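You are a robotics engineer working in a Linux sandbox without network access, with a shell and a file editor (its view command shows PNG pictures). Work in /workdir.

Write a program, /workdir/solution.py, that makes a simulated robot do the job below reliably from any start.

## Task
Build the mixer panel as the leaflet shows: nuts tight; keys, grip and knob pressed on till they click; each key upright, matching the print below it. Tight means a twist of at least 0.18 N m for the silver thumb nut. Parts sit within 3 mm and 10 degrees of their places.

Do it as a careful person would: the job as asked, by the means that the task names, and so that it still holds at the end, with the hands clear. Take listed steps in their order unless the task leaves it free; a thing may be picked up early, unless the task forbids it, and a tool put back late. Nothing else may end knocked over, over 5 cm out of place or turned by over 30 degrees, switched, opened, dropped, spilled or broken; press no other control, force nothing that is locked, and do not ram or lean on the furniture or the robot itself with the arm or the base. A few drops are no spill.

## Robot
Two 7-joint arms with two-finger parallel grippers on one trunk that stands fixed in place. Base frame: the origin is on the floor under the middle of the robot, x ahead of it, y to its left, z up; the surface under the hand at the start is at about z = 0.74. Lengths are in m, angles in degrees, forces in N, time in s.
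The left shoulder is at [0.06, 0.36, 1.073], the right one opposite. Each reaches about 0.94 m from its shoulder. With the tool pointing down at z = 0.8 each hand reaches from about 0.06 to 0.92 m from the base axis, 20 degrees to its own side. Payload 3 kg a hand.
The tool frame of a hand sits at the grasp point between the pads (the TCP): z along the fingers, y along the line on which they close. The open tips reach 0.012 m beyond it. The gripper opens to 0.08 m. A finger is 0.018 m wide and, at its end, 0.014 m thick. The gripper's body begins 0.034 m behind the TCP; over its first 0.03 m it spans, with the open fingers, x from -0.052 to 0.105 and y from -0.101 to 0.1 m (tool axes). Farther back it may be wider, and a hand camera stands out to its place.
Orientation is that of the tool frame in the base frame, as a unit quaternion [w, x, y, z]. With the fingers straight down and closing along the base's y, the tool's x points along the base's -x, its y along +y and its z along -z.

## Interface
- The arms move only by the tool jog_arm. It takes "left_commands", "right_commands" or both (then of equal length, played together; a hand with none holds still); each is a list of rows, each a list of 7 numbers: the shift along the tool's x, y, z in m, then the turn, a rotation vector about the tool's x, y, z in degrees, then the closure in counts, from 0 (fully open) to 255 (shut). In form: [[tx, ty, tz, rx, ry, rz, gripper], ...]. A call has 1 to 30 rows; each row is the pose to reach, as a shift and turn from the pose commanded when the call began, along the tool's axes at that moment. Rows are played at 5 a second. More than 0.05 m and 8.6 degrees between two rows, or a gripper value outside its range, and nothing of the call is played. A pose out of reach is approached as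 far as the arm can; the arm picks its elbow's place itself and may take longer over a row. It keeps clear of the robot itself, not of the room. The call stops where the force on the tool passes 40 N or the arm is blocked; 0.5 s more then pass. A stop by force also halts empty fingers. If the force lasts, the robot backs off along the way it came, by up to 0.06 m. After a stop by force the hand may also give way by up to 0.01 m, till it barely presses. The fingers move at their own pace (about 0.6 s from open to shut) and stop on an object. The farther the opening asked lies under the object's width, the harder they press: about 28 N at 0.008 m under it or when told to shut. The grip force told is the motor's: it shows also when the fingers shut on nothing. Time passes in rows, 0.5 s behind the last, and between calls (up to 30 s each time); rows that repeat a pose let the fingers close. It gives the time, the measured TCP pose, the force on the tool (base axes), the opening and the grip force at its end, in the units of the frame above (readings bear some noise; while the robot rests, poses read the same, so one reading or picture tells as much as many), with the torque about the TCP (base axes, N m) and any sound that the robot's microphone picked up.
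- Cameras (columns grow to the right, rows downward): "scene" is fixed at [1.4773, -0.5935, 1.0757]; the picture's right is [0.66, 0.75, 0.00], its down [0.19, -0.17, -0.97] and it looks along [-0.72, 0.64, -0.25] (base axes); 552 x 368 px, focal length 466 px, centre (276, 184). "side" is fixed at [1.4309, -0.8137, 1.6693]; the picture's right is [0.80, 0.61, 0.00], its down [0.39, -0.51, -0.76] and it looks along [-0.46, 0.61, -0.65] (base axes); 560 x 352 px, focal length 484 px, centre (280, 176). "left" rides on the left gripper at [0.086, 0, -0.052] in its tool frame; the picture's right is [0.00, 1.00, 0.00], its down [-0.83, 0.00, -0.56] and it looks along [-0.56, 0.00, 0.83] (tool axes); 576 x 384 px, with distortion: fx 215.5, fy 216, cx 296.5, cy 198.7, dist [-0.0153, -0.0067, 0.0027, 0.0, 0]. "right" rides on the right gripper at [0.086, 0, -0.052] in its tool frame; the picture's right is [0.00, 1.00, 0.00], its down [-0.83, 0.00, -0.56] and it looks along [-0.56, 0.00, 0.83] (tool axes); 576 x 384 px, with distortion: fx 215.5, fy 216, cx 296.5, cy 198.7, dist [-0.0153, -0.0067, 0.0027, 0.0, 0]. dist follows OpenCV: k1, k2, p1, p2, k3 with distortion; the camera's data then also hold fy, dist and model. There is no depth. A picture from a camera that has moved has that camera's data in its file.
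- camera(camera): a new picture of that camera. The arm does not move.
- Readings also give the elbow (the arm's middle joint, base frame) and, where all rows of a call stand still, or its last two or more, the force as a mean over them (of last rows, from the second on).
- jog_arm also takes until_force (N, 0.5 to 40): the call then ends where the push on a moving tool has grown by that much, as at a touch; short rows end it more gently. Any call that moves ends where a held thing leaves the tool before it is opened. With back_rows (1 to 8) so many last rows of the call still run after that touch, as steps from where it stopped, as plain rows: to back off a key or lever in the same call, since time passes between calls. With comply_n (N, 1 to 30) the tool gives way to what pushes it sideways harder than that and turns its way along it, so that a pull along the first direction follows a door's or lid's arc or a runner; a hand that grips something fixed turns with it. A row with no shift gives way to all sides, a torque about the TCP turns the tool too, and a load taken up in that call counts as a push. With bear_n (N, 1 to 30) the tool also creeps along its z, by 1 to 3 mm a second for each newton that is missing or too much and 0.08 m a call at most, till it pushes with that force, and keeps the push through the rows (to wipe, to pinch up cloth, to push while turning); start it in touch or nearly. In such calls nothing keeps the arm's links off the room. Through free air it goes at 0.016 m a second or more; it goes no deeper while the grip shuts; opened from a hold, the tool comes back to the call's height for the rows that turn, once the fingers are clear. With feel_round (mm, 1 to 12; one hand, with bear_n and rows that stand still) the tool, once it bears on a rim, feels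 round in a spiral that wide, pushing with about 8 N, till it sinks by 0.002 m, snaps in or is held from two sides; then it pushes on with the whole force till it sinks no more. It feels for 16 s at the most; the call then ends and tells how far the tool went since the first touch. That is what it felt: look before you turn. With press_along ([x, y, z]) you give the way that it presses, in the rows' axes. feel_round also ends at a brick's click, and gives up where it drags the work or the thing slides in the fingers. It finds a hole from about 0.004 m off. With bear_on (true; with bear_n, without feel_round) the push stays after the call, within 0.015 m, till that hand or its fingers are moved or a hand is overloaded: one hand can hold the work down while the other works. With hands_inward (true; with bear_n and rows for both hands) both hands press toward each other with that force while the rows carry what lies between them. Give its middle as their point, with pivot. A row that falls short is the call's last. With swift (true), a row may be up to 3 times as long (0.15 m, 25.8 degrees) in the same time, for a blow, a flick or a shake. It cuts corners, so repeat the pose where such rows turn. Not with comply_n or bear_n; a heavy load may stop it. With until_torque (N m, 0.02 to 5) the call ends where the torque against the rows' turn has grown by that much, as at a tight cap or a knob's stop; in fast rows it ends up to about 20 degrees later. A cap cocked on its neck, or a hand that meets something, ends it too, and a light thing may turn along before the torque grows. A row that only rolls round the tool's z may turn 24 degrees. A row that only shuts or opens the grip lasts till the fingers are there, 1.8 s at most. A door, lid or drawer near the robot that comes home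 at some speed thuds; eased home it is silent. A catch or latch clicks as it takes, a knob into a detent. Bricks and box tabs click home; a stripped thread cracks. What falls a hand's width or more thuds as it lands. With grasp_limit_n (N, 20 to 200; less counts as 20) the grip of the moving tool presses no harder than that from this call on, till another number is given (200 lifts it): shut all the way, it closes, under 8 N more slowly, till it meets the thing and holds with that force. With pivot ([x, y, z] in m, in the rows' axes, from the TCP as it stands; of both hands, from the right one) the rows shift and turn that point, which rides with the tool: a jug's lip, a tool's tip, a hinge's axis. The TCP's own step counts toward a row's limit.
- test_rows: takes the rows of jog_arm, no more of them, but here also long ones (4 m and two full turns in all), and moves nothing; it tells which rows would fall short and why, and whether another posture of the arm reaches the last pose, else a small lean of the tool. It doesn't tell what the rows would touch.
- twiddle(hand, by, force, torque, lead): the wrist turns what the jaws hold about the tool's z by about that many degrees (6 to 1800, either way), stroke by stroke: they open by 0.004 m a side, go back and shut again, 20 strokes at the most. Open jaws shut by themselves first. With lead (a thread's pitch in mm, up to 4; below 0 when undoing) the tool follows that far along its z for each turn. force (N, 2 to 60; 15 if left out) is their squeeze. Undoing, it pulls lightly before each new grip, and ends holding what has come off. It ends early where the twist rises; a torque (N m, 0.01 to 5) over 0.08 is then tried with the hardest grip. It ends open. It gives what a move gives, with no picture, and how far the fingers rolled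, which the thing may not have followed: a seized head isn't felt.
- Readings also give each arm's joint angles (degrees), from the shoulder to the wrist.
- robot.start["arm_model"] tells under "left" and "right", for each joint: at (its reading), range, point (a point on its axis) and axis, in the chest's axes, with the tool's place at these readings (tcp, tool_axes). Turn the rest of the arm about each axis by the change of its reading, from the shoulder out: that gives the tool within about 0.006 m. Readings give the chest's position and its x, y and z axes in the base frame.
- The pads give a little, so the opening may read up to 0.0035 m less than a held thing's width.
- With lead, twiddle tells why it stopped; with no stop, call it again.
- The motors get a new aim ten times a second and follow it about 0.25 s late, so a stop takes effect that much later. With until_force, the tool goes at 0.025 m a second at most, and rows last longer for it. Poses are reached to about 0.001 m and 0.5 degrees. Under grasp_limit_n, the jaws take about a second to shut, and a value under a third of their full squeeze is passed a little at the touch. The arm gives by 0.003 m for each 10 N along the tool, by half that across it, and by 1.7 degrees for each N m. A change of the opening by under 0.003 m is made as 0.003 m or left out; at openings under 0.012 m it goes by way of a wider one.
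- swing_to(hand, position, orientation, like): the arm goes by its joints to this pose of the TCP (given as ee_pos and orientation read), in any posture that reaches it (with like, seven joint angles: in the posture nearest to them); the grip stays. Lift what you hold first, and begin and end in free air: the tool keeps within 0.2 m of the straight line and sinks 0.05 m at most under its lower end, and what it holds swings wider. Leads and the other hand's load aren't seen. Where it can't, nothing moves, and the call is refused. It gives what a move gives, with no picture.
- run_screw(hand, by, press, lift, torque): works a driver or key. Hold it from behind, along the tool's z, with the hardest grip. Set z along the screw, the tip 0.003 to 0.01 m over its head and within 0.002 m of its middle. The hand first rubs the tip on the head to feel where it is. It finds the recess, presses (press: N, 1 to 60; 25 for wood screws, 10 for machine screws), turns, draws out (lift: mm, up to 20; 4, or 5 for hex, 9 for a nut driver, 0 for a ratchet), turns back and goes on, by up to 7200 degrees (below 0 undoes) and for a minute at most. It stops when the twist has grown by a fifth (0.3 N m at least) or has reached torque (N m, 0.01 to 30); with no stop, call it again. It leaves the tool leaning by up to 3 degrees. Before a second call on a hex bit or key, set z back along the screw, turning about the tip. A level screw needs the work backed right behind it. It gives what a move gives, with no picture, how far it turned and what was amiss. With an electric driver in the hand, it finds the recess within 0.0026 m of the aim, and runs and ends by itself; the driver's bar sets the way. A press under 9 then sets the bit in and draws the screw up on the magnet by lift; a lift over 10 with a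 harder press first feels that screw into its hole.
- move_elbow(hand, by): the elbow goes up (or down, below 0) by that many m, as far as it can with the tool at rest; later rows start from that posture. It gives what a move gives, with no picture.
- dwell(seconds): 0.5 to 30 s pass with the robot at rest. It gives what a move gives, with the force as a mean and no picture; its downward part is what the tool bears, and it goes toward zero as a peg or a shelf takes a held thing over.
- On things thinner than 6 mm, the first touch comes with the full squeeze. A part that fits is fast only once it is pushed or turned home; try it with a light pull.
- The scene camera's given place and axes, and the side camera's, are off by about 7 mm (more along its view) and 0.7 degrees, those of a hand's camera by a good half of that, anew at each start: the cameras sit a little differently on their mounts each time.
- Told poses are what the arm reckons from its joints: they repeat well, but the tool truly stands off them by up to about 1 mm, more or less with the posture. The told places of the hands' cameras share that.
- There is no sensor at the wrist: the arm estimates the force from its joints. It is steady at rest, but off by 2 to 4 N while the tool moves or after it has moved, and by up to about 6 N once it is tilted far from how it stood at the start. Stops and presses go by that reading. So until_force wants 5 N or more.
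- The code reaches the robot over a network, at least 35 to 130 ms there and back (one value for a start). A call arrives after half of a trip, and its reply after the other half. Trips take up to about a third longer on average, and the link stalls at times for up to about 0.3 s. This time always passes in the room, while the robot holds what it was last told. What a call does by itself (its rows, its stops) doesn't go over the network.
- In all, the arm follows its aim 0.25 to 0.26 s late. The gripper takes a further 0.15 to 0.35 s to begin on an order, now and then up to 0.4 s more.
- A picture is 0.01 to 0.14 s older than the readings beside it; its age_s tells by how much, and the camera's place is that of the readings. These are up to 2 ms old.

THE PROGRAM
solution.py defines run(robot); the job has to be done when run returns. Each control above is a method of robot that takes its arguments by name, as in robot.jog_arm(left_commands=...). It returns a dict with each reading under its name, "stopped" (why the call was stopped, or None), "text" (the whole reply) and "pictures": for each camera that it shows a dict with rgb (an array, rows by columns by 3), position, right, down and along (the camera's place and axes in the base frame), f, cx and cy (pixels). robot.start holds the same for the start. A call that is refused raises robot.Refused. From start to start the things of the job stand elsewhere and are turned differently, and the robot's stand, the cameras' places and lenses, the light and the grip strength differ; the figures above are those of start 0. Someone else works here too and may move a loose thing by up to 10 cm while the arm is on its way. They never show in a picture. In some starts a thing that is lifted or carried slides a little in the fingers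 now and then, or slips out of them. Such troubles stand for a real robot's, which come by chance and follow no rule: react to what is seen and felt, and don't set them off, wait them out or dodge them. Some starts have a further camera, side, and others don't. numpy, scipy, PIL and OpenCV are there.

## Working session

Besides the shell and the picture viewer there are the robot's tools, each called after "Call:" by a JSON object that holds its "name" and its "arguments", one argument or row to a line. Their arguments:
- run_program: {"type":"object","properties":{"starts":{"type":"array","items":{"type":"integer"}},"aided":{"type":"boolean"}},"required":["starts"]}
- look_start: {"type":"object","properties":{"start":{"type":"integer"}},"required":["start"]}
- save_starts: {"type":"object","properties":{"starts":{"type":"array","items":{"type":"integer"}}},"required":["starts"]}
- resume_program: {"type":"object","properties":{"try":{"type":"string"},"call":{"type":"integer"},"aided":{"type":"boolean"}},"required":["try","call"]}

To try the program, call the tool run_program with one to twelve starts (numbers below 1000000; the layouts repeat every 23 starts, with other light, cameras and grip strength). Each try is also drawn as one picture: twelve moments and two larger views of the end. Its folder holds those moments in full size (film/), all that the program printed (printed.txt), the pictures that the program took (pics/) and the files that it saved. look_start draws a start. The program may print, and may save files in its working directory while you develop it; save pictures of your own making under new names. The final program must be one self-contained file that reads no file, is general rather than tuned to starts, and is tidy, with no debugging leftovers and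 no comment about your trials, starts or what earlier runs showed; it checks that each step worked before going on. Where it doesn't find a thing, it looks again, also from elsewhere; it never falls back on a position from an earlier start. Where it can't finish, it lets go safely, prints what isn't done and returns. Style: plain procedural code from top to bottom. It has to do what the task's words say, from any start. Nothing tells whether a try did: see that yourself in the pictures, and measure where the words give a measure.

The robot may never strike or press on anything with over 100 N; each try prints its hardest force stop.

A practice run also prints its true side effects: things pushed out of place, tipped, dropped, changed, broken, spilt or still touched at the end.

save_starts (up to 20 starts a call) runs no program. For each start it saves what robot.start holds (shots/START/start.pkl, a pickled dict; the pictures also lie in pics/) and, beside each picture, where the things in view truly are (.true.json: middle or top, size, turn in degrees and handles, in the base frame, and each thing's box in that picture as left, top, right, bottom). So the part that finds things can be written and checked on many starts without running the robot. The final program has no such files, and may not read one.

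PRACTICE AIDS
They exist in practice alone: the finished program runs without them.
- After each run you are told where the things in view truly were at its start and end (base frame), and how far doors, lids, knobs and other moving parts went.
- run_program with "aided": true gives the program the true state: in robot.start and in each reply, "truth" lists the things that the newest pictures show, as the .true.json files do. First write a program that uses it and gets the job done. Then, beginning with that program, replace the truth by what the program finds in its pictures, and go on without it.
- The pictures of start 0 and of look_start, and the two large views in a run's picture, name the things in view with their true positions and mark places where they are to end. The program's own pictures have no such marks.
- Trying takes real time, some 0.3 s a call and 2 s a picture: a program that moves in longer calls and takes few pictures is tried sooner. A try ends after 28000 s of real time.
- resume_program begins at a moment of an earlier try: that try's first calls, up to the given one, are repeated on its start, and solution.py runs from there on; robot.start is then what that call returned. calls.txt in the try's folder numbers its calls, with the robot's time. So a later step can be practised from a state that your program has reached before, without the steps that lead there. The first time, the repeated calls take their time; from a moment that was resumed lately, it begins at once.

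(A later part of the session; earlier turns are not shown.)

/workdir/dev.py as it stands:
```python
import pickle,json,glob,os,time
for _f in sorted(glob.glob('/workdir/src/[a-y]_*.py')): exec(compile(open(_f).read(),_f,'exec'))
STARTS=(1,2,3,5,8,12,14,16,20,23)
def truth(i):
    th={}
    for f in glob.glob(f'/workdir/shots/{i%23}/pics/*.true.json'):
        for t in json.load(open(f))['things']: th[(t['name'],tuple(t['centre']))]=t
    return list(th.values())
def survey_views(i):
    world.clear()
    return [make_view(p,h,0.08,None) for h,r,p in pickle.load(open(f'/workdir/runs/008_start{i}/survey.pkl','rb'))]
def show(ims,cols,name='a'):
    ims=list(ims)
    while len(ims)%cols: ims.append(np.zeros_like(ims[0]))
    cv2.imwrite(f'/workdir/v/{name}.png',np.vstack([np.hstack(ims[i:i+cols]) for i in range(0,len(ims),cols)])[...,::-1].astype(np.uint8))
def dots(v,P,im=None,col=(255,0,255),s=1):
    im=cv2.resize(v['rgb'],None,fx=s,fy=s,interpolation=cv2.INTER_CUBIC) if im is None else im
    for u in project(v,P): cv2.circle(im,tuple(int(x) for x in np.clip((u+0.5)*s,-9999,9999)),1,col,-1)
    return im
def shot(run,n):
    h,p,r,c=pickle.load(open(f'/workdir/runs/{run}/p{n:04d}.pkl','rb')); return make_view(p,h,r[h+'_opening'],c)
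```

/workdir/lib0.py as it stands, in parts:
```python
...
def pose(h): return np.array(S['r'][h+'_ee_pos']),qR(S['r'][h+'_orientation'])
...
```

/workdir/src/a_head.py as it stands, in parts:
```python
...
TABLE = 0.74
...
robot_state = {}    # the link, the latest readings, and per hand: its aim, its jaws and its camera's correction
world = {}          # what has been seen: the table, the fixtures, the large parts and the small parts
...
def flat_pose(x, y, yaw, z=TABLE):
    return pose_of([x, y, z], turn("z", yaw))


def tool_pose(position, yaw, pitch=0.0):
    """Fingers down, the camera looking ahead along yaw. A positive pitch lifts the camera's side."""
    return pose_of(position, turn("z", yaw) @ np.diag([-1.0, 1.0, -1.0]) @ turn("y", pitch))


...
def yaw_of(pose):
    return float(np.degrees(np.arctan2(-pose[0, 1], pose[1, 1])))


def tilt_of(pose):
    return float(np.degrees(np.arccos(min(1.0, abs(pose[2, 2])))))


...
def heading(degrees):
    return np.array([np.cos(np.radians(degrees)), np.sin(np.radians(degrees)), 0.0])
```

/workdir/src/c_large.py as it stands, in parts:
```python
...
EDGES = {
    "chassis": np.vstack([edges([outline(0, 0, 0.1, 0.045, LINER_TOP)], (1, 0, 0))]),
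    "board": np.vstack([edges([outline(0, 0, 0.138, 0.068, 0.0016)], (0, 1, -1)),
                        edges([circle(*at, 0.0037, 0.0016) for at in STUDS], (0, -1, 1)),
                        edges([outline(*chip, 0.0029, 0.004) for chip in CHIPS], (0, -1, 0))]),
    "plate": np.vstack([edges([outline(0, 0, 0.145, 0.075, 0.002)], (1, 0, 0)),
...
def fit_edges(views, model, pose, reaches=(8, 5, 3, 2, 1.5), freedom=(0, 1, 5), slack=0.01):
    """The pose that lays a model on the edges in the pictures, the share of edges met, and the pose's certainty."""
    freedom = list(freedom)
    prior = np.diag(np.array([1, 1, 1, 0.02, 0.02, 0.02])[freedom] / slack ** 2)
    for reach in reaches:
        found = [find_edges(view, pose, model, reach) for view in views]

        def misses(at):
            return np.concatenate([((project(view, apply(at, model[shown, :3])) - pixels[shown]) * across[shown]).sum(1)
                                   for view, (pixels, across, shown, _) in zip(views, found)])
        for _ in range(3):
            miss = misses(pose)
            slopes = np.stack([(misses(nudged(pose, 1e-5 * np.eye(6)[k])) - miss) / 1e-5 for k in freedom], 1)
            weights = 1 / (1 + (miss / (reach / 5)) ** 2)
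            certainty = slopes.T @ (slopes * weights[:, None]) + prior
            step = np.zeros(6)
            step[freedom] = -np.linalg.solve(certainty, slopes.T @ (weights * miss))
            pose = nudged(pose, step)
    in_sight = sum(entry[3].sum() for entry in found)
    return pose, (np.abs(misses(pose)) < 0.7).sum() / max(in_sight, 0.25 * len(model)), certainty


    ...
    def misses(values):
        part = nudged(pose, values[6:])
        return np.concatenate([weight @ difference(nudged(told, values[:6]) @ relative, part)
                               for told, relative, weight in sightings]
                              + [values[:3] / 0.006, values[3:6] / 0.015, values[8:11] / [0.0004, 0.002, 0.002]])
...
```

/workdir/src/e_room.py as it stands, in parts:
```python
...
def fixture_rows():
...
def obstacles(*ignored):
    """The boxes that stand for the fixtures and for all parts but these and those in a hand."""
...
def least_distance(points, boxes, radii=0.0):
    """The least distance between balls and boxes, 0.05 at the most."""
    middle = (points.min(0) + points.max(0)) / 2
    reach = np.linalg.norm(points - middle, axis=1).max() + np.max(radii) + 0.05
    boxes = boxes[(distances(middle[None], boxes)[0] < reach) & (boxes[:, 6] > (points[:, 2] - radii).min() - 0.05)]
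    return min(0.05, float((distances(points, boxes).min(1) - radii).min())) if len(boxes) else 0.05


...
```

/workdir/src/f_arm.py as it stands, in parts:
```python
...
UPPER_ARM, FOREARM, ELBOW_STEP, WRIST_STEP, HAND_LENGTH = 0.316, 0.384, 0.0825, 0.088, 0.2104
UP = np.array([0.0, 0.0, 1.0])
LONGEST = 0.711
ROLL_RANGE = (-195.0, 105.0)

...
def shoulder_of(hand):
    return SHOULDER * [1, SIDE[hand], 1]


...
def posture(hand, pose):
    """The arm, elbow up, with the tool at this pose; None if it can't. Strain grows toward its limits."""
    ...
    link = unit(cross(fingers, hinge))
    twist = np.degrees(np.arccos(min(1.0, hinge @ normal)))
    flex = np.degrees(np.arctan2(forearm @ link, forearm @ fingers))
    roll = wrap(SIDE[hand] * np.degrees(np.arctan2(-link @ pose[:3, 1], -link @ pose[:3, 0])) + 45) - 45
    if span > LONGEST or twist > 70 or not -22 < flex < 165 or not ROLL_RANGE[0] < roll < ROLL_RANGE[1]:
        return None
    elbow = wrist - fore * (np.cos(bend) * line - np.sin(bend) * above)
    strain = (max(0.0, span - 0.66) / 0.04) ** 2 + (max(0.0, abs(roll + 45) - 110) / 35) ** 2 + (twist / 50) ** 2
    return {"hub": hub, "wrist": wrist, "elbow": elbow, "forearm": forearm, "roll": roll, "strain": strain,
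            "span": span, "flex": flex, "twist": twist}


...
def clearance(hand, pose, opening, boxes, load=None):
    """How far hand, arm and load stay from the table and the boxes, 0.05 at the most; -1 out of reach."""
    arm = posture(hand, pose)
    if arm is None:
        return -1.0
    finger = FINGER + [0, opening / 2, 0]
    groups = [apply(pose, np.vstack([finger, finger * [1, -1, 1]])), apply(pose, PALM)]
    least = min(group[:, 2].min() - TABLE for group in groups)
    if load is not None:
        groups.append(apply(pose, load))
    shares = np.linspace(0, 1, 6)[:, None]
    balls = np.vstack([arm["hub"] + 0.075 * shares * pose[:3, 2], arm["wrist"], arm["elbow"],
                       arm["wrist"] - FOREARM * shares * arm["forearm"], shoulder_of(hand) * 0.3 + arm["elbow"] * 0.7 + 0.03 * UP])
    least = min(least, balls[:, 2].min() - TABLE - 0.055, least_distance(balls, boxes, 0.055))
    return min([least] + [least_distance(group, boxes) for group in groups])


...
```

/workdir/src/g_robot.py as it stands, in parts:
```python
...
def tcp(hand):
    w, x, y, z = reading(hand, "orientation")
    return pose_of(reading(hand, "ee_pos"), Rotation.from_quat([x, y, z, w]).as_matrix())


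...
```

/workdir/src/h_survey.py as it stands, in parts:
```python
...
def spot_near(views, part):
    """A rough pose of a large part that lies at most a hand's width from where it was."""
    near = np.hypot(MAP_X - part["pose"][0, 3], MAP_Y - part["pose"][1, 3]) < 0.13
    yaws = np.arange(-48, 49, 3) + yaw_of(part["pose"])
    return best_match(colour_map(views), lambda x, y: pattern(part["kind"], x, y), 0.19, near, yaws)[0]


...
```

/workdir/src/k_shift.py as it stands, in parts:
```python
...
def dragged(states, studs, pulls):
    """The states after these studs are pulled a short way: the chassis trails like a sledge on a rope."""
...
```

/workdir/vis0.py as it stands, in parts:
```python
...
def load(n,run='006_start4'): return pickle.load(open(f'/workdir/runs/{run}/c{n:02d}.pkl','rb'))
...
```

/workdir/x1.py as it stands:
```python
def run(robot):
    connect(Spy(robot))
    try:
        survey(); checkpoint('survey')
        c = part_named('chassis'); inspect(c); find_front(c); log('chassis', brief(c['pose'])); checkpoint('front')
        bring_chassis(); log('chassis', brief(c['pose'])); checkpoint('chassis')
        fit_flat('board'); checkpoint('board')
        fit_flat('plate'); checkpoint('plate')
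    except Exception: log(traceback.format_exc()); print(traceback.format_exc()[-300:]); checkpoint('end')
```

Call:
{"name": "run_program", "arguments": {
  "starts": [8,5,2,1]
}}

```text
start 8: the program ran to its end; ended at 85 s after 44 calls; force stops 0; side effects: none; picture: runs/012_start8/film.png
truly, at the start (base frame, m): panel chassis middle [0.414, -0.137, 0.76], turned -28.0 degrees; circuit board middle [0.462, 0.127, 0.763], turned 179.0 degrees; face plate middle [0.484, -0.471, 0.752], turned -172.0 degrees; silver thumb nut middle [0.766, -0.367, 0.748], turned 67.0 degrees; silver thumb nut middle [0.749, -0.237, 0.748], turned 129.0 degrees; silver thumb nut middle [0.715, -0.158, 0.748], turned 143.0 degrees; silver thumb nut middle [0.714, -0.464, 0.748], turned 33.0 degrees; red key cap middle [0.784, 0.197, 0.748], turned 35.0 degrees; red key cap middle [0.692, 0.123, 0.748], turned -24.0 degrees; red key cap middle [0.751, 0.305, 0.748], turned -114.0 degrees; red key cap middle [0.695, -0.062, 0.748], turned -134.0 degrees; green key cap middle [0.792, 0.06, 0.748], turned 87.0 degrees; green key cap middle [0.694, 0.078, 0.748], turned 179.0 degrees; green key cap middle [0.65, 0.04, 0.748], turned -126.0 degrees; green key cap middle [0.638, 0.086, 0.748], turned 156.0 degrees; white key cap middle [0.77, -0.055, 0.748], turned 37.0 degrees
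truly, at the end (base frame, m): panel chassis middle [0.414, -0.137, 0.76], turned -28.0 degrees; circuit board middle [0.462, 0.127, 0.763], turned 179.0 degrees; face plate middle [0.484, -0.471, 0.752], turned -172.0 degrees; silver thumb nut middle [0.766, -0.367, 0.748], turned 67.0 degrees; silver thumb nut middle [0.749, -0.237, 0.748], turned 129.0 degrees; silver thumb nut middle [0.715, -0.158, 0.748], turned 143.0 degrees; silver thumb nut middle [0.714, -0.464, 0.748], turned 33.0 degrees; red key cap middle [0.784, 0.197, 0.748], turned 35.0 degrees; red key cap middle [0.692, 0.123, 0.748], turned -24.0 degrees; red key cap middle [0.751, 0.305, 0.748], turned -114.0 degrees; red key cap middle [0.695, -0.062, 0.748], turned -134.0 degrees; green key cap middle [0.792, 0.06, 0.748], turned 87.0 degrees; green key cap middle [0.694, 0.078, 0.748], turned 179.0 degrees; green key cap middle [0.65, 0.04, 0.748], turned -126.0 degrees; green key cap middle [0.638, 0.086, 0.748], turned 156.0 degrees; white key cap middle [0.77, -0.055, 0.748], turned 37.0 degrees
    fit_flat('board'); checkpoint('board')
    ~~~~~~~~^^^^^^^^^
  File "solution.py", line 1780, in fit_flat
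    take(part, plan)
    ~~~~^^^^^^^^^^^^
  File "solution.py", line 1314, in take
    raise Moved(f"the {part['name']} is not where it was")
<run_path>.Moved: the board is not where it was

start 5: the program ran to its end; ended at 124 s after 69 calls; force stops 0; side effects: panel key cut is still touched; picture: runs/012_start5/film.png
truly, at the start (base frame, m): panel chassis middle [0.907, 0.075, 0.76], turned 17.0 degrees; circuit board middle [0.933, -0.268, 0.763], turned 124.0 degrees; face plate middle [0.899, 0.412, 0.752], turned 107.0 degrees; silver thumb nut middle [0.693, 0.19, 0.748], turned -174.0 degrees; silver thumb nut middle [0.683, 0.136, 0.748], turned -152.0 degrees; silver thumb nut middle [0.694, -0.072, 0.748], turned 77.0 degrees; silver thumb nut middle [0.633, 0.372, 0.748], turned 36.0 degrees; red key cap middle [0.59, -0.304, 0.748], turned 134.0 degrees; red key cap middle [0.727, -0.428, 0.748], turned 7.0 degrees; red key cap middle [0.596, 0.063, 0.748], turned 136.0 degrees; red key cap middle [0.683, -0.167, 0.748], turned 178.0 degrees; green key cap middle [0.754, -0.08, 0.748], turned 122.0 degrees; green key cap middle [0.591, 0.14, 0.748], turned 166.0 degrees; green key cap middle [0.614, -0.202, 0.748], turned 137.0 degrees; green key cap middle [0.684, -0.346, 0.748], turned -61.0 degrees; white key cap middle [0.733, -0.122, 0.748], turned -143.0 degrees
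truly, at the end (base frame, m): panel chassis middle [0.907, 0.075, 0.76], turned 17.0 degrees; circuit board middle [0.933, -0.268, 0.763], turned 124.0 degrees; face plate middle [0.899, 0.412, 0.752], turned 107.0 degrees; silver thumb nut middle [0.693, 0.19, 0.748], turned -174.0 degrees; silver thumb nut middle [0.683, 0.136, 0.748], turned -152.0 degrees; silver thumb nut middle [0.694, -0.072, 0.748], turned 77.0 degrees; silver thumb nut middle [0.633, 0.372, 0.748], turned 36.0 degrees; red key cap middle [0.59, -0.304, 0.748], turned 134.0 degrees; red key cap middle [0.727, -0.428, 0.748], turned 7.0 degrees; red key cap middle [0.596, 0.063, 0.748], turned 136.0 degrees; red key cap middle [0.683, -0.167, 0.748], turned 178.0 degrees; green key cap middle [0.679, -0.26, 0.748], turned 105.0 degrees; green key cap middle [0.591, 0.14, 0.748], turned 166.0 degrees; green key cap middle [0.614, -0.202, 0.748], turned 137.0 degrees; green key cap middle [0.684, -0.346, 0.748], turned -61.0 degrees; white key cap middle [0.529, -0.156, 0.818], turned -75.0 degrees
^^^^^^^^^^^^^^^^^^^^^
  File "solution.py", line 964, in travel
    raise Trouble(f"the {hand} hand was stopped on its way: {reply['stopped']}")
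<run_path>.Trouble: the right hand was stopped on its way: stopped in row 16 (right hand): the arm was blocked; the commanded pose is now the measured one

start 2: the program ran to its end; ended at 570 s after 370 calls; force stops 1, the hardest at 40 N; side effects: none; picture: runs/012_start2/film.png
truly, at the start (base frame, m): panel chassis middle [0.857, 0.009, 0.76], turned -176.0 degrees; circuit board middle [0.901, -0.305, 0.763], turned 82.0 degrees; face plate middle [0.908, 0.339, 0.752], turned -157.0 degrees; silver thumb nut middle [0.583, 0.085, 0.748], turned 30.0 degrees; silver thumb nut middle [0.665, 0.247, 0.748], turned 12.0 degrees; silver thumb nut middle [0.637, 0.327, 0.748], turned 20.0 degrees; silver thumb nut middle [0.529, 0.312, 0.748], turned 127.0 degrees; red key cap middle [0.722, -0.189, 0.748], turned 74.0 degrees; red key cap middle [0.61, -0.373, 0.748], turned -79.0 degrees; red key cap middle [0.652, -0.286, 0.748], turned 162.0 degrees; red key cap middle [0.795, -0.128, 0.748], turned -69.0 degrees; green key cap middle [0.58, -0.188, 0.748], turned 120.0 degrees; green key cap middle [0.626, -0.472, 0.748], turned -62.0 degrees; green key cap middle [0.72, -0.118, 0.748], turned 89.0 degrees; green key cap middle [0.655, -0.358, 0.748], turned 149.0 degrees; white key cap middle [0.603, -0.042, 0.748], turned 39.0 degrees
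truly, at the end (base frame, m): panel chassis middle [0.799, -0.049, 0.76], turned -147.0 degrees; circuit board middle [0.901, -0.305, 0.763], turned 82.0 degrees; face plate middle [0.908, 0.339, 0.752], turned -157.0 degrees; silver thumb nut middle [0.583, 0.085, 0.748], turned 30.0 degrees; silver thumb nut middle [0.665, 0.247, 0.748], turned 12.0 degrees; silver thumb nut middle [0.637, 0.327, 0.748], turned 20.0 degrees; silver thumb nut middle [0.529, 0.312, 0.748], turned 127.0 degrees; red key cap middle [0.591, -0.26, 0.748], turned 105.0 degrees; red key cap middle [0.61, -0.373, 0.748], turned -79.0 degrees; red key cap middle [0.652, -0.286, 0.748], turned 162.0 degrees; red key cap middle [0.682, -0.426, 0.748], turned -90.0 degrees; green key cap middle [0.58, -0.188, 0.748], turned 120.0 degrees; green key cap middle [0.626, -0.472, 0.748], turned -62.0 degrees; green key cap middle [0.531, -0.275, 0.748], turned 105.0 degrees; green key cap middle [0.655, -0.358, 0.748], turned 149.0 degrees; white key cap middle [0.603, -0.042, 0.748], turned 39.0 degrees
File "solution.py", line 1845, in run
    bring_chassis(); log('chassis', brief(c['pose'])); checkpoint('chassis')
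    ~~~~~~~~~~~~~^^
  File "solution.py", line 1589, in bring_chassis
    raise Trouble("the chassis does not come into reach")
<run_path>.Trouble: the chassis does not come into reach

start 1: the program ran to its end; ended at 42 s after 23 calls; force stops 0; side effects: none; picture: runs/012_start1/film.png
truly, at the start (base frame, m): panel chassis middle [0.767, 0.188, 0.76], turned 97.0 degrees; circuit board middle [0.804, -0.147, 0.763], turned 175.0 degrees; face plate middle [0.641, 0.55, 0.752], turned 97.0 degrees; silver thumb nut middle [0.488, 0.391, 0.748], turned -130.0 degrees; silver thumb nut middle [0.589, 0.123, 0.748], turned -40.0 degrees; silver thumb nut middle [0.639, 0.171, 0.748], turned 92.0 degrees; silver thumb nut middle [0.51, 0.469, 0.748], turned -81.0 degrees; red key cap middle [0.851, -0.021, 0.748], turned -96.0 degrees; red key cap middle [0.529, -0.3, 0.748], turned -154.0 degrees; red key cap middle [0.589, 0.332, 0.748], turned 11.0 degrees; red key cap middle [0.637, 0.249, 0.748], turned 158.0 degrees; green key cap middle [0.553, 0.047, 0.748], turned -117.0 degrees; green key cap middle [0.547, 0.187, 0.748], turned -53.0 degrees; green key cap middle [0.358, -0.046, 0.748], turned -170.0 degrees; green key cap middle [0.599, -0.135, 0.748], turned -172.0 degrees; white key cap middle [0.377, -0.082, 0.748], turned -6.0 degrees
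truly, at the end (base frame, m): panel chassis middle [0.767, 0.188, 0.76], turned 97.0 degrees; circuit board middle [0.782, -0.211, 0.763], turned 177.0 degrees; face plate middle [0.641, 0.55, 0.752], turned 97.0 degrees; silver thumb nut middle [0.488, 0.391, 0.748], turned -130.0 degrees; silver thumb nut middle [0.589, 0.123, 0.748], turned -40.0 degrees; silver thumb nut middle [0.639, 0.171, 0.748], turned 92.0 degrees; silver thumb nut middle [0.51, 0.469, 0.748], turned -81.0 degrees; red key cap middle [0.851, -0.021, 0.748], turned -96.0 degrees; red key cap middle [0.529, -0.3, 0.748], turned -154.0 degrees; red key cap middle [0.589, 0.332, 0.748], turned 11.0 degrees; red key cap middle [0.637, 0.249, 0.748], turned 158.0 degrees; green key cap middle [0.553, 0.047, 0.748], turned -117.0 degrees; green key cap middle [0.547, 0.187, 0.748], turned -53.0 degrees; green key cap middle [0.358, -0.046, 0.748], turned -170.0 degrees; green key cap middle [0.599, -0.135, 0.748], turned -172.0 degrees; white key cap middle [0.377, -0.082, 0.748], turned -6.0 degrees
eckpoint('survey')
    ~~~~~~^^
  File "solution.py", line 1136, in survey
    calibrate(hand)
    ~~~~~~~~~^^^^^^
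  File "solution.py", line 1116, in calibrate
    raise Trouble(f"the {hand} hand's camera could not be calibrated")
<run_path>.Trouble: the right hand's camera could not be calibrated
```

```bash
cd /workdir; tail -32 runs/012_start8/log.txt | cut -c1-230; echo ------; tail -40 runs/012_start5/log.txt | cut -c1-260
```

```text
[33 62s] jog_arm left 8 calibrate/look_from/travel  [416.4, 154.5, 900.8] F [0.0, 2.4, -1.1] o 0.0802 0.0  
[34 65s] camera left survey/calibrate/look_from/look
[35 65s] jog_arm left 12 calibrate/look_from/travel  [467.6, 131.8, 909.9] F [-0.9, -0.3, 1.2] o 0.0802 0.1  
[36 68s] camera left survey/calibrate/look_from/look
[36 68s] CHECKPOINT survey
[37 68s] jog_arm left 8 inspect/look_from/travel  [440.8, -95.9, 873.8] F [-0.4, 0.4, 0.8] o 0.0802 0.1  
[38 73s] camera left run/inspect/look_from/look
[38 73s] >> measure_large ('chassis', '[414.8, -135.2, 740.0] y151.4 t0.0') 0.0s
[39 73s] jog_arm left 6 find_front/look_from/travel  [426.4, -246.6, 827.7] F [-1.0, 1.6, 0.1] o 0.0802 0.1  
[40 77s] camera left run/find_front/look_from/look
[40 77s] chassis [414.8, -135.2, 740.0] y-28.6 t0.0
[40 77s] CHECKPOINT front
[40 77s] >> plan_strokes [] 0.0s
[40 77s] chassis [414.8, -135.2, 740.0] y-28.6 t0.0
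[40 77s] CHECKPOINT chassis
[41 77s] jog_arm left 6 fit_flat/look_from/travel  [442.3, -87.1, 814.3] F [-1.8, 0.2, -0.7] o 0.0802 0.0  
[42 79s] camera left run/fit_flat/look_from/look
[43 79s] jog_arm left 21 inspect/look_from/travel  [440.4, 77.7, 873.6] F [-0.8, -0.9, 0.1] o 0.0802 0.1  
[44 84s] camera left take/inspect/look_from/look
[44 84s] >> measure_large ('board', '[462.2, 127.1, 740.0] y178.7 t0.0') 0.0s
[44 84s] Traceback (most recent call last):
  File "solution.py", line 1846, in run
    fit_flat('board'); checkpoint('board')
    ~~~~~~~~^^^^^^^^^
  File "solution.py", line 1780, in fit_flat
    take(part, plan)
    ~~~~^^^^^^^^^^^^
  File "solution.py", line 1314, in take
    raise Moved(f"the {part['name']} is not where it was")
<run_path>.Moved: the board is not where it was

[44 84s] CHECKPOINT end
------
[61 108s] jog_arm right 9 inspect/look_from/travel  [763.4, -96.2, 811.2] F [-0.3, -0.4, 0.6] o 0.0796 0.0  
[62 111s] camera right take/inspect/look_from/look
[62 111s] >> measure_small ('white', '[733.3, -120.8, 740.0] y-143.3 t0.0') 0.2s
[63 111s] jog_arm right 3 carry_to_table/take/travel  [732.7, -120.5, 788.2] F [1.5, -0.7, 0.6] o 0.0376 0.1  
[64 113s] jog_arm right 8 carry_to_table/take/slide {'until_force': 14} [733.5, -120.4, 758.4] F [1.9, 0.0, 1.4] o 0.0376 0.0  
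       right joints allow a turn about the tool's z of: [160.0, -210.0]
[65 115s] jog_arm right 2 take/settle/slide  [733.5, -120.4, 757.5] F [1.1, -1.5, 0.9] o 0.0376 0.0  
[66 116s] jog_arm right 2 take/settle/slide  [732.5, -121.5, 758.2] F [0.4, -0.2, -0.3] o 0.0376 0.0  
[67 117s] jog_arm right 3 carry_to_table/take/set_jaws  [732.5, -121.5, 758.3] F [0.4, -0.1, -0.2] o 0.0176 36.6  
[68 119s] jog_arm right 5 carry_to_table/take/slide  [733.0, -121.3, 788.0] F [-1.9, -0.2, -1.8] o 0.0176 36.3  
[69 120s] jog_arm right 17 g/carry_to_table/travel  [530.2, -156.2, 828.2] F [-0.2, 0.1, 0.3] o 0.0176 37.0 STOP stopped in row 16 (right hand): the arm was blocked; the commanded pose is now the measured one {'the right forearm leant on something, up to 67 N'
       right joints allow a turn about the tool's z of: [240.0, -170.0] | the right forearm leant on something, up to 67 N | stops so far: 1 | stopped in row 16 (right hand): the arm was blocked; the commanded pose is now the measured one
[69 124s] Traceback (most recent call last):
  File "solution.py", line 1845, in run
    bring_chassis(); log('chassis', brief(c['pose'])); checkpoint('chassis')
    ~~~~~~~~~~~~~^^
  File "solution.py", line 1570, in bring_chassis
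    clear_out(zone, np.vstack([[footprint_row("chassis", pose, 0.025) for stroke in strokes for pose in stroke[2]],
    ~~~~~~~~~^^^^^^^^^^^^^^^^^^^^^^^^^^^^^^^^^^^^^^^^^^^^^^^^^^^^^^^^^^^^^^^^^^^^^^^^^^^^^^^^^^^^^^^^^^^^^^^^^^^^^^
                               corridors()]))
                               ^^^^^^^^^^^^^^
  File "solution.py", line 1423, in clear_out
    if set_aside(part, np.vstack([zone, reserved]), lambda spots: np.linalg.norm(spots - place, axis=1)
       ~~~~~~~~~^^^^^^^^^^^^^^^^^^^^^^^^^^^^^^^^^^^^^^^^^^^^^^^^^^^^^^^^^^^^^^^^^^^^^^^^^^^^^^^^^^^^^^^
                 + 3 * (np.min([stretch(hand, spots) for hand in HANDS], 0) - 0.72).clip(0)):
                 ^^^^^^^^^^^^^^^^^^^^^^^^^^^^^^^^^^^^^^^^^^^^^^^^^^^^^^^^^^^^^^^^^^^^^^^^^^^
  File "solution.py", line 1410, in set_aside
    carry_to_table(part, plan)
    ~~~~~~~~~~~~~~^^^^^^^^^^^^
  File "solution.py", line 1833, in g
    t0 = time.time(); r = f(*a, **k)
                          ~^^^^^^^^^
  File "solution.py", line 1353, in carry_to_table
    travel(hand, raised(tool, 0.025))
    ~~~~~~^^^^^^^^^^^^^^^^^^^^^^^^^^^
  File "solution.py", line 964, in travel
    raise Trouble(f"the {hand} hand was stopped on its way: {reply['stopped']}")
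<run_path>.Trouble: the right hand was stopped on its way: stopped in row 16 (right hand): the arm was blocked; the commanded pose is now the measured one

[69 124s] CHECKPOINT end
```

```bash
cd /workdir && grep -E ">>|STOP|chassis" runs/012_start2/log.txt | grep -v "travel\|look_from" | cut -c1-250 | head -50; echo -----; tail -22 runs/012_start1/log.txt | cut -c1-200
```

```text
[39 72s] >> measure_large ('chassis', '[855.9, 10.1, 740.0] y4.2 t0.0') 0.0s
[41 74s] chassis [855.9, 10.1, 740.0] y-175.8 t0.0
[41 74s] >> plan_strokes [(48, 11, '[749.0, -92.9, 740.0] y-139.5 t0.0'), (7, 8, '[690.0, -3.3, 740.0] y-112.8 t0.0'), (23, 3, '[696.1, 40.6, 740.0] y-103.6 t0.0')] 0.4s
[44 83s] >> measure_small ('red 1', '[720.9, -189.0, 740.0] y74.3 t0.0') 0.3s
[46 84s] >> measure_small ('red 1', '[720.7, -188.7, 740.0] y74.4 t0.0') 0.1s
[56 101s] >> carry_to_table ('red 1', 'right', '[589.5, -260.8, 740.0] y104.6 t0.0', np.float64(0.8)) 14.9s
[58 104s] >> measure_small ('yellow', '[638.4, -88.8, 740.0] y-100.6 t0.0') 0.2s
[60 106s] >> measure_small ('yellow', '[638.3, -88.9, 740.0] y-100.6 t0.0') 0.2s
[70 127s] >> carry_to_table ('yellow', 'right', '[515.5, -215.6, 740.0] y14.8 t0.0', np.float64(1.6)) 18.5s
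[72 130s] >> measure_small ('green 3', '[718.5, -117.9, 740.0] y89.0 t0.0') 0.1s
[74 134s] >> measure_small ('green 3', '[718.7, -117.7, 740.0] y89.1 t0.0') 0.1s
[84 151s] >> carry_to_table ('green 3', 'right', '[529.9, -275.6, 740.0] y105.0 t0.0', np.float64(1.4)) 15.3s
[86 154s] >> measure_small ('red 4', '[794.0, -127.0, 740.0] y-68.6 t0.0') 0.2s
[88 155s] >> measure_small ('red 4', '[794.2, -127.1, 740.0] y-68.8 t0.0') 0.2s
[97 172s] >> carry_to_table ('red 4', 'right', '[681.1, -425.2, 740.0] y-89.8 t0.0', np.float64(1.3)) 13.4s
[100 180s] >> measure_large ('chassis', '[856.9, 9.9, 740.0] y-175.9 t0.0') 0.0s
[102 182s] jog_arm left 10 run/bring_chassis/lower {'until_force': 12} [725.8, 58.2, 779.7] F [0.1, 0.3, -0.8] o 0.0244 0.1  
[103 184s] jog_arm left 3 run/bring_chassis/set_jaws  [725.8, 58.3, 779.7] F [-0.4, 0.6, -1.3] o 0.0053 38.1  
[104 186s] jog_arm left 24 <module>/run/bring_chassis  [638.1, -92.3, 779.3] F [-0.2, -0.7, -0.1] o 0.0 28.2 STOP stopped in row 19 (left hand): the held thing left the tool; the commanded pose is now the measured one {'stopped in row 19 (left hand)'
[105 190s] jog_arm left 3 run/bring_chassis/set_jaws  [638.0, -92.3, 779.4] F [-0.2, -0.6, 0.4] o 0.0241 0.0  
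[106 191s] jog_arm left 3 run/bring_chassis/slide  [638.2, -92.7, 813.9] F [-0.5, -1.8, -1.3] o 0.0241 0.1  
[108 194s] >> measure_large ('chassis', '[764.6, -70.0, 740.0] y-147.4 t0.0') 0.0s
[108 194s] >> plan_strokes [(50, 4, '[768.4, -113.2, 740.0] y-132.3 t0.0'), (7, 10, '[687.7, 11.7, 740.0] y-102.3 t0.0')] 0.2s
[111 204s] >> measure_large ('chassis', '[763.5, -71.1, 740.0] y-147.3 t0.0') 0.0s
[113 206s] jog_arm right 10 run/bring_chassis/lower {'until_force': 12} [625.3, -93.0, 778.4] F [-1.1, -0.2, 4.0] o 0.0248 0.0  
[114 208s] jog_arm right 3 run/bring_chassis/set_jaws  [625.3, -93.0, 778.4] F [-0.1, 0.0, 2.5] o 0.0 30.2  
[115 210s] jog_arm right 3 run/bring_chassis/set_jaws  [625.3, -93.0, 778.4] F [-0.1, 0.1, 2.6] o 0.0241 0.2  
[116 212s] jog_arm right 3 run/bring_chassis/slide  [625.5, -93.3, 813.3] F [0.2, 0.1, 0.1] o 0.0241 0.1  
[118 215s] >> measure_large ('chassis', '[763.4, -71.0, 740.0] y-147.3 t0.0') 0.0s
[118 215s] >> plan_strokes [(49, 3, '[746.9, -105.0, 740.0] y-136.7 t0.0'), (6, 11, '[699.3, 75.2, 740.0] y-110.7 t0.0')] 0.2s
[120 216s] >> measure_large ('chassis', '[763.4, -71.1, 740.0] y-147.3 t0.0') 0.0s
[122 218s] jog_arm right 10 run/bring_chassis/lower {'until_force': 12} [625.6, -92.6, 778.4] F [-0.1, 1.4, 4.3] o 0.0248 0.2  
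[123 221s] jog_arm right 3 run/bring_chassis/set_jaws  [625.6, -92.6, 778.3] F [0.1, 1.0, 3.1] o 0.0 30.2  
[124 222s] jog_arm right 3 run/bring_chassis/set_jaws  [625.6, -92.6, 778.4] F [0.1, 0.8, 3.2] o 0.0241 0.1  
[125 224s] jog_arm right 3 run/bring_chassis/slide  [625.8, -93.2, 813.0] F [0.7, 0.5, 0.7] o 0.0241 0.0  
[127 227s] >> measure_large ('chassis', '[763.4, -71.0, 740.0] y-147.3 t0.0') 0.0s
[127 227s] >> plan_strokes [(49, 3, '[746.9, -105.0, 740.0] y-136.7 t0.0'), (6, 11, '[699.3, 75.3, 740.0] y-110.7 t0.0')] 0.2s
[129 229s] >> measure_large ('chassis', '[763.3, -71.0, 740.0] y-147.3 t0.0') 0.0s
[131 231s] jog_arm right 10 run/bring_chassis/lower {'until_force': 12} [625.1, -93.3, 778.3] F [-0.7, 0.8, 4.7] o 0.0241 0.1  
[132 234s] jog_arm right 3 run/bring_chassis/set_jaws  [625.1, -93.3, 778.3] F [-0.6, 0.7, 3.4] o 0.0 29.4  
[133 235s] jog_arm right 3 run/bring_chassis/set_jaws  [625.1, -93.3, 778.3] F [-0.8, 0.7, 3.5] o 0.0241 0.1  
[134 237s] jog_arm right 3 run/bring_chassis/slide  [625.2, -92.8, 813.2] F [-1.0, 0.0, 0.6] o 0.0241 0.0  
[136 240s] >> measure_large ('chassis', '[763.3, -71.0, 740.0] y-147.3 t0.0') 0.0s
[136 240s] >> plan_strokes [(49, 3, '[746.8, -105.0, 740.0] y-136.8 t0.0'), (6, 11, '[699.2, 75.2, 740.0] y-110.8 t0.0')] 0.2s
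[138 242s] >> measure_large ('chassis', '[763.2, -71.0, 740.0] y-147.3 t0.0') 0.0s
[140 244s] jog_arm right 10 run/bring_chassis/lower {'until_force': 12} [625.1, -93.3, 778.5] F [-0.5, -0.6, 2.4] o 0.0238 0.1 STOP stopped in row 10 (right hand): the force on the tool passed its limit at 40 N (the readings are from after the stop);
[141 246s] jog_arm right 3 run/bring_chassis/set_jaws  [625.0, -93.4, 778.4] F [0.0, -0.3, 1.2] o 0.0 30.2  {'stops so far': '1, the hardest at 40 N'}
[142 248s] jog_arm right 3 run/bring_chassis/set_jaws  [625.0, -93.4, 778.5] F [0.0, -0.5, 1.2] o 0.0241 0.1  {'stops so far': '1, the hardest at 40 N'}
[143 249s] jog_arm right 3 run/bring_chassis/slide  [624.8, -92.9, 813.1] F [0.7, 0.3, 1.1] o 0.0241 0.1  {'stops so far': '1, the hardest at 40 N'}
[145 253s] >> measure_large ('chassis', '[763.1, -71.1, 740.0] y-147.3 t0.0') 0.0s
-----
[14 27s] jog_arm right 8 calibrate/look_from/travel  [725.9, -8.8, 858.6] F [-0.4, 1.2, 1.8] o 0.08 0.0  
[15 29s] camera right survey/calibrate/look_from/look
[16 29s] jog_arm right 10 calibrate/look_from/travel  [803.0, -149.0, 910.8] F [-1.8, 1.0, 2.4] o 0.08 0.1  
[17 32s] camera right survey/calibrate/look_from/look
[18 32s] jog_arm right 9 calibrate/look_from/travel  [704.1, -144.8, 851.4] F [-0.8, 0.8, 0.8] o 0.08 0.1  
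[19 34s] camera right survey/calibrate/look_from/look
[20 34s] jog_arm right 17 calibrate/look_from/travel  [725.9, -281.3, 858.0] F [-2.6, -0.9, 0.5] o 0.08 0.1  
[21 39s] camera right survey/calibrate/look_from/look
[22 39s] jog_arm right 10 calibrate/look_from/travel  [802.6, -141.4, 910.2] F [-1.8, 0.9, 0.5] o 0.08 0.2  
[23 42s] camera right survey/calibrate/look_from/look
[23 42s] Traceback (most recent call last):
  File "solution.py", line 1843, in run
    survey(); checkpoint('survey')
    ~~~~~~^^
  File "solution.py", line 1136, in survey
    calibrate(hand)
    ~~~~~~~~~^^^^^^
  File "solution.py", line 1116, in calibrate
    raise Trouble(f"the {hand} hand's camera could not be calibrated")
<run_path>.Trouble: the right hand's camera could not be calibrated

[23 42s] CHECKPOINT end
```

```bash
cd /workdir && cat > t2.py <<'EOF'
from dev import *
w,s,n=pickle.load(open('runs/012_start5/cp_end.pkl','rb')); world.update(w); robot_state.update(s)
r=s['readings']; print(r['right_joint angles'], r['right_elbow'], r['right_ee_pos'])
T=tcp('right'); print(yaw_of(T),tilt_of(T), T[:3,2]); a=posture('right',T); print(a)
print('leaflet',world['leaflet'][:3,3],yaw_of(world['leaflet']), world['boxes'])
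print(clearance('right',T,0.02,obstacles()))
EOF
python t2.py; ls runs/012_start5 runs/012_start5/film; tail -3 runs/012_start5/calls.txt | cut -c1-300; grep -n "lean\|leant" -r runs/*/log.txt | cut -c1-120 | head
```

```text
[16.9, 19.3, 6.0, 135.1, -5.3, 25.4, -77.7] [0.2309, -0.299, 1.344] [0.5302, -0.1562, 0.8282]
104.9545573060943 0.5125348107884651 [ 0.0087822  -0.00170043 -0.99995999]
{'hub': array([ 0.52835223, -0.15584223,  1.03859158]), 'wrist': array([ 0.44797562, -0.1916638 ,  1.03794658]), 'elbow': array([ 0.22445244, -0.28864681,  1.34599518]), 'forearm': array([ 0.40527618,  0.17584262, -0.89712351]), 'roll': np.float64(-80.93884072496931), 'strain': np.float64(0.0001551072421685967), 'span': 0.42437117979925837, 'flex': np.float64(25.796170181070753), 'twist': np.float64(0.6227102901201262)}
leaflet [0.445 0.11  0.74 ] 2.0 [array([[ 0.30999994, -0.32999998],
       [ 0.30999994, -0.5149999 ],
       [ 0.55499995, -0.5149999 ],
       [ 0.55499995, -0.32999998]], dtype=float32), array([[0.3244512 , 0.390061  ],
       [0.46878046, 0.3740244 ],
       [0.49640238, 0.6226219 ],
       [0.35207313, 0.6386585 ]], dtype=float32)]
0.011115896442103894
runs/012_start5:
calls.txt
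cp_end.pkl
cp_front.pkl
cp_survey.pkl
film
film.png
log.txt
p0004.pkl
p0006.pkl
p0008.pkl
p0010.pkl
p0013.pkl
p0015.pkl
p0017.pkl
p0019.pkl
p0021.pkl
p0023.pkl
p0026.pkl
p0028.pkl
p0030.pkl
p0032.pkl
p0035.pkl
p0037.pkl
p0039.pkl
p0041.pkl
p0044.pkl
p0046.pkl
p0048.pkl
p0060.pkl
p0062.pkl
pics
printed.txt
solution.py

runs/012_start5/film:
00_0s.png
01_12s.png
02_22s.png
03_33s.png
04_51s.png
05_65s.png
06_75s.png
07_86s.png
08_98s.png
09_111s.png
10_117s.png
11_124s.png
67 118.8 s jog_arm
68 120.3 s jog_arm
69 124.2 s jog_arm
runs/012_start2/log.txt:81:[67 116s] jog_arm right 23 g/carry_to_table/travel  [514.8, -214.8, 783.4] F [-1.4, -0.3, 2.1
runs/012_start5/log.txt:83:[69 120s] jog_arm right 17 g/carry_to_table/travel  [530.2, -156.2, 828.2] F [-0.2, 0.1, 0.3]
runs/012_start5/log.txt:84:       right joints allow a turn about the tool's z of: [240.0, -170.0] | the right forearm l
```

View /workdir/runs/012_start5/film.png

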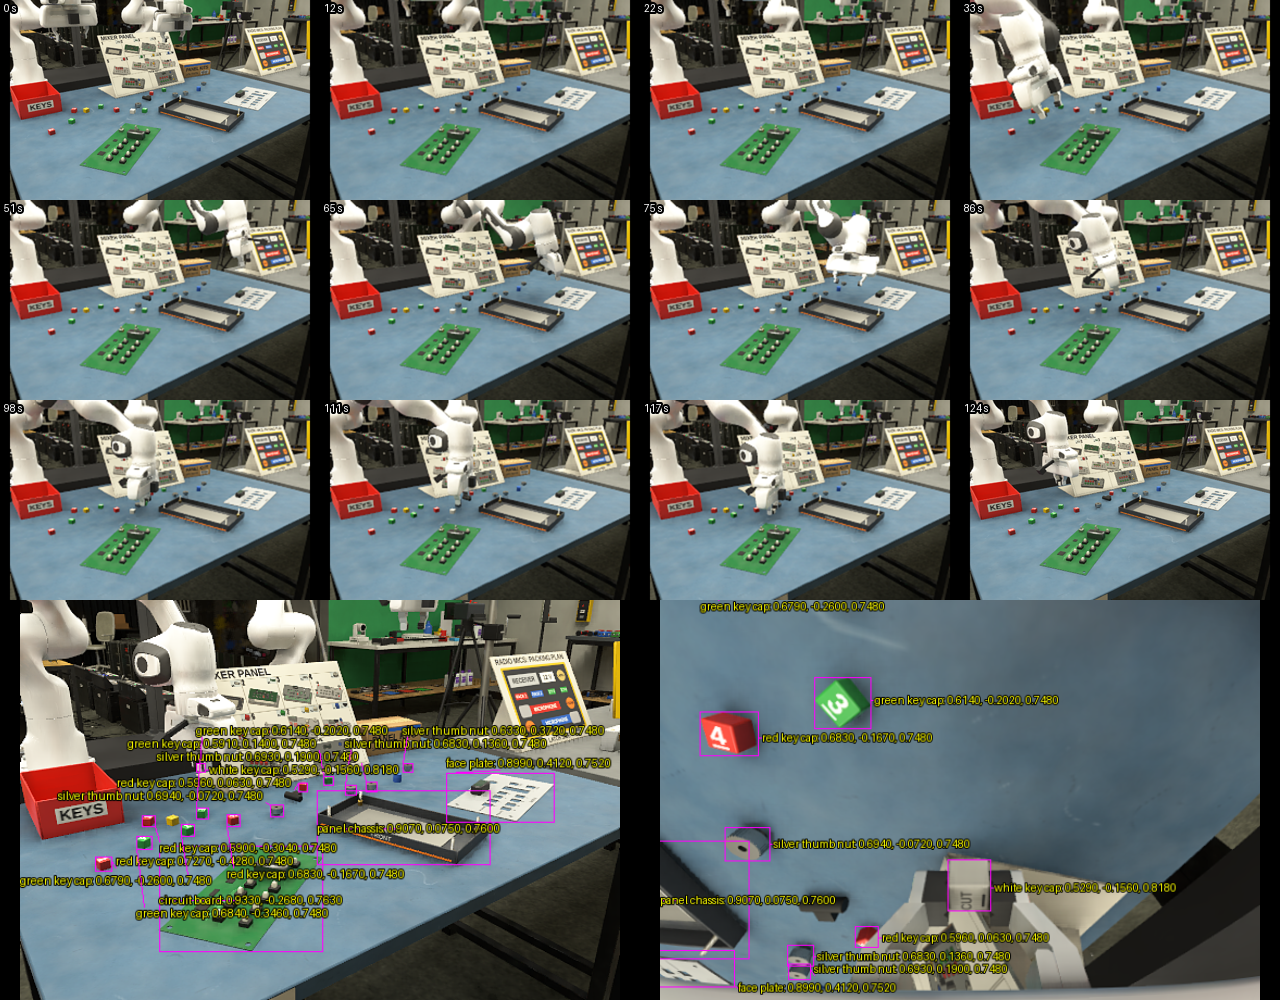

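```bash
cd /workdir && python - <<'EOF'
import re
def sub(f,a,b):
    s=open(f).read(); assert a in s,(f,a); open(f,'w').write(s.replace(a,b))
sub('src/f_arm.py','''"forearm": forearm, "roll": roll, "strain": strain,
            "span": span, "flex": flex, "twist": twist}''','''"forearm": forearm, "hinge": hinge, "roll": roll, "strain": strain}''')
sub('src/f_arm.py','''    balls = np.vstack([arm["hub"] + 0.075 * shares * pose[:3, 2], arm["wrist"], arm["elbow"],
                       arm["wrist"] - FOREARM * shares * arm["forearm"], shoulder_of(hand) * 0.3 + arm["elbow"] * 0.7 + 0.03 * UP])
    least = min(least, balls[:, 2].min() - TABLE - 0.055, least_distance(balls, boxes, 0.055))''',
'''    bulge = arm["wrist"] - 0.2 * shares * arm["forearm"] + (0.08 - 0.04 * shares ** 2) * arm["hinge"]
    balls = np.vstack([arm["hub"] + 0.075 * shares * pose[:3, 2], arm["wrist"] - FOREARM * shares * arm["forearm"], bulge,
                       arm["elbow"], 0.3 * shoulder_of(hand) + 0.7 * arm["elbow"] + 0.03 * UP])
    least = min(least, balls[:, 2].min() - TABLE - LIMB_RADIUS, least_distance(balls, boxes, LIMB_RADIUS))''')
sub('src/f_arm.py','LONGEST = 0.711\n','LONGEST, LIMB_RADIUS = 0.711, 0.06\n')
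sub('src/c_large.py','''    in_sight = sum(entry[3].sum() for entry in found)
    return pose, (np.abs(misses(pose)) < 0.7).sum() / max(in_sight, 0.25 * len(model)), certainty''',
'''    met, lengthwise = np.abs(misses(pose)) < 0.7, np.abs(model[:, 3]) > np.abs(model[:, 4])
    shares = [met[np.concatenate([group[entry[2]] for entry in found])].sum()
              / max(sum(entry[3][group].sum() for entry in found), 0.25 * group.sum())
              for group in (np.ones(len(model), bool), lengthwise, ~lengthwise)]
    return pose, min(shares[0], 1.5 * min(shares[1:])), certainty''')
EOF
cat > t2.py <<'EOF'
from dev import *
for run in ('012_start5','012_start2'):
    w,s,n=pickle.load(open(f'runs/{run}/cp_end.pkl','rb')); world.update(w); robot_state.update(s)
    if run[-1]=='5': print(clearance('right',tcp('right'),0.02,obstacles()))
print(clearance('right',tool_pose([.5148,-.2148,.7834],15),0.02,np.array(fixture_rows())),clearance('right',tool_pose([.5148,-.2148,.7834],105),0.02,np.array(fixture_rows())), world['leaflet'][:3,3])
for n,g in ((108,(.749,-.093,-139.5)),(108,(.79,-.055,-149)),(111,(.764,-.07,-147)),(111,(.795,-.05,-147)),(100,(.857,.01,-176))):
    v=shot('012_start2',n); p,sh,_=fit_edges([v],EDGES['chassis'],flat_pose(*g),(12,8,5,3,2,1.5)); print(n,p[:2,3],yaw_of(p),sh)
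    q=spot_near([v],dict(kind='chassis',pose=flat_pose(*g)));  p,sh,_=fit_edges([v],EDGES['chassis'],q,(12,8,5,3,2,1.5)); print('   spot',q[:2,3],yaw_of(q),p[:2,3],yaw_of(p),sh)
import dev
for R in (.08,.1,.12,.15):
    dev.SLIDING_RADIUS=R; st=np.array([[.8569,.0099,np.radians(-175.9)]])
    for k in range(8): st=dragged(st,np.array([[.128,-.058]]),.018*heading(-117.3)[None,:2])
    print(R,st[0,:2],np.degrees(st[0,2]))
EOF
python t2.py; sed -n 81,82p runs/012_start2/log.txt | cut -c100-400
```

```text
-0.026740421109447257
-0.05148908421089354 -0.05148908421089354 [0.425 0.05  0.74 ]
108 [ 0.76460295 -0.07000682] -147.40803167541577 0.6810344827586207
   spot [ 0.805 -0.045] -148.5 [ 0.79868619 -0.04818161] -147.32830109805096 0.9913793103448276
108 [ 0.79869871 -0.04817137] -147.33139361587368 0.9827586206896551
   spot [ 0.805 -0.045] -146.0 [ 0.7986956  -0.04817353] -147.3292837338506 0.9827586206896551
111 [ 0.76352857 -0.07113946] -147.26626513712006 0.7068965517241379
   spot [ 0.795 -0.055] -144.0 [ 0.79846866 -0.04875956] -147.3189362340001 0.75
111 [ 0.79846668 -0.04875646] -147.3236097035538 0.75
   spot [ 0.795 -0.055] -144.0 [ 0.79846866 -0.04875956] -147.3189362340001 0.75
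100 [0.85687603 0.0098764 ] -175.91562358102348 1.0
   spot [0.865 0.01 ] -176.0 [0.85687255 0.00988129] -175.911294469007 1.0
0.08 [ 0.79217413 -0.02439407] -136.9614254744461
0.1 [ 0.7949614  -0.03369494] -140.92097820512777
0.12 [ 0.79708336 -0.04307975] -144.84470229564104
0.15 [ 0.79894111 -0.05615743] -150.23223553945218
0172 39.0  {'the right forearm leant on something, up to 8 N': ''}
 0.8, 2.6] o 0.0172 38.7  
```

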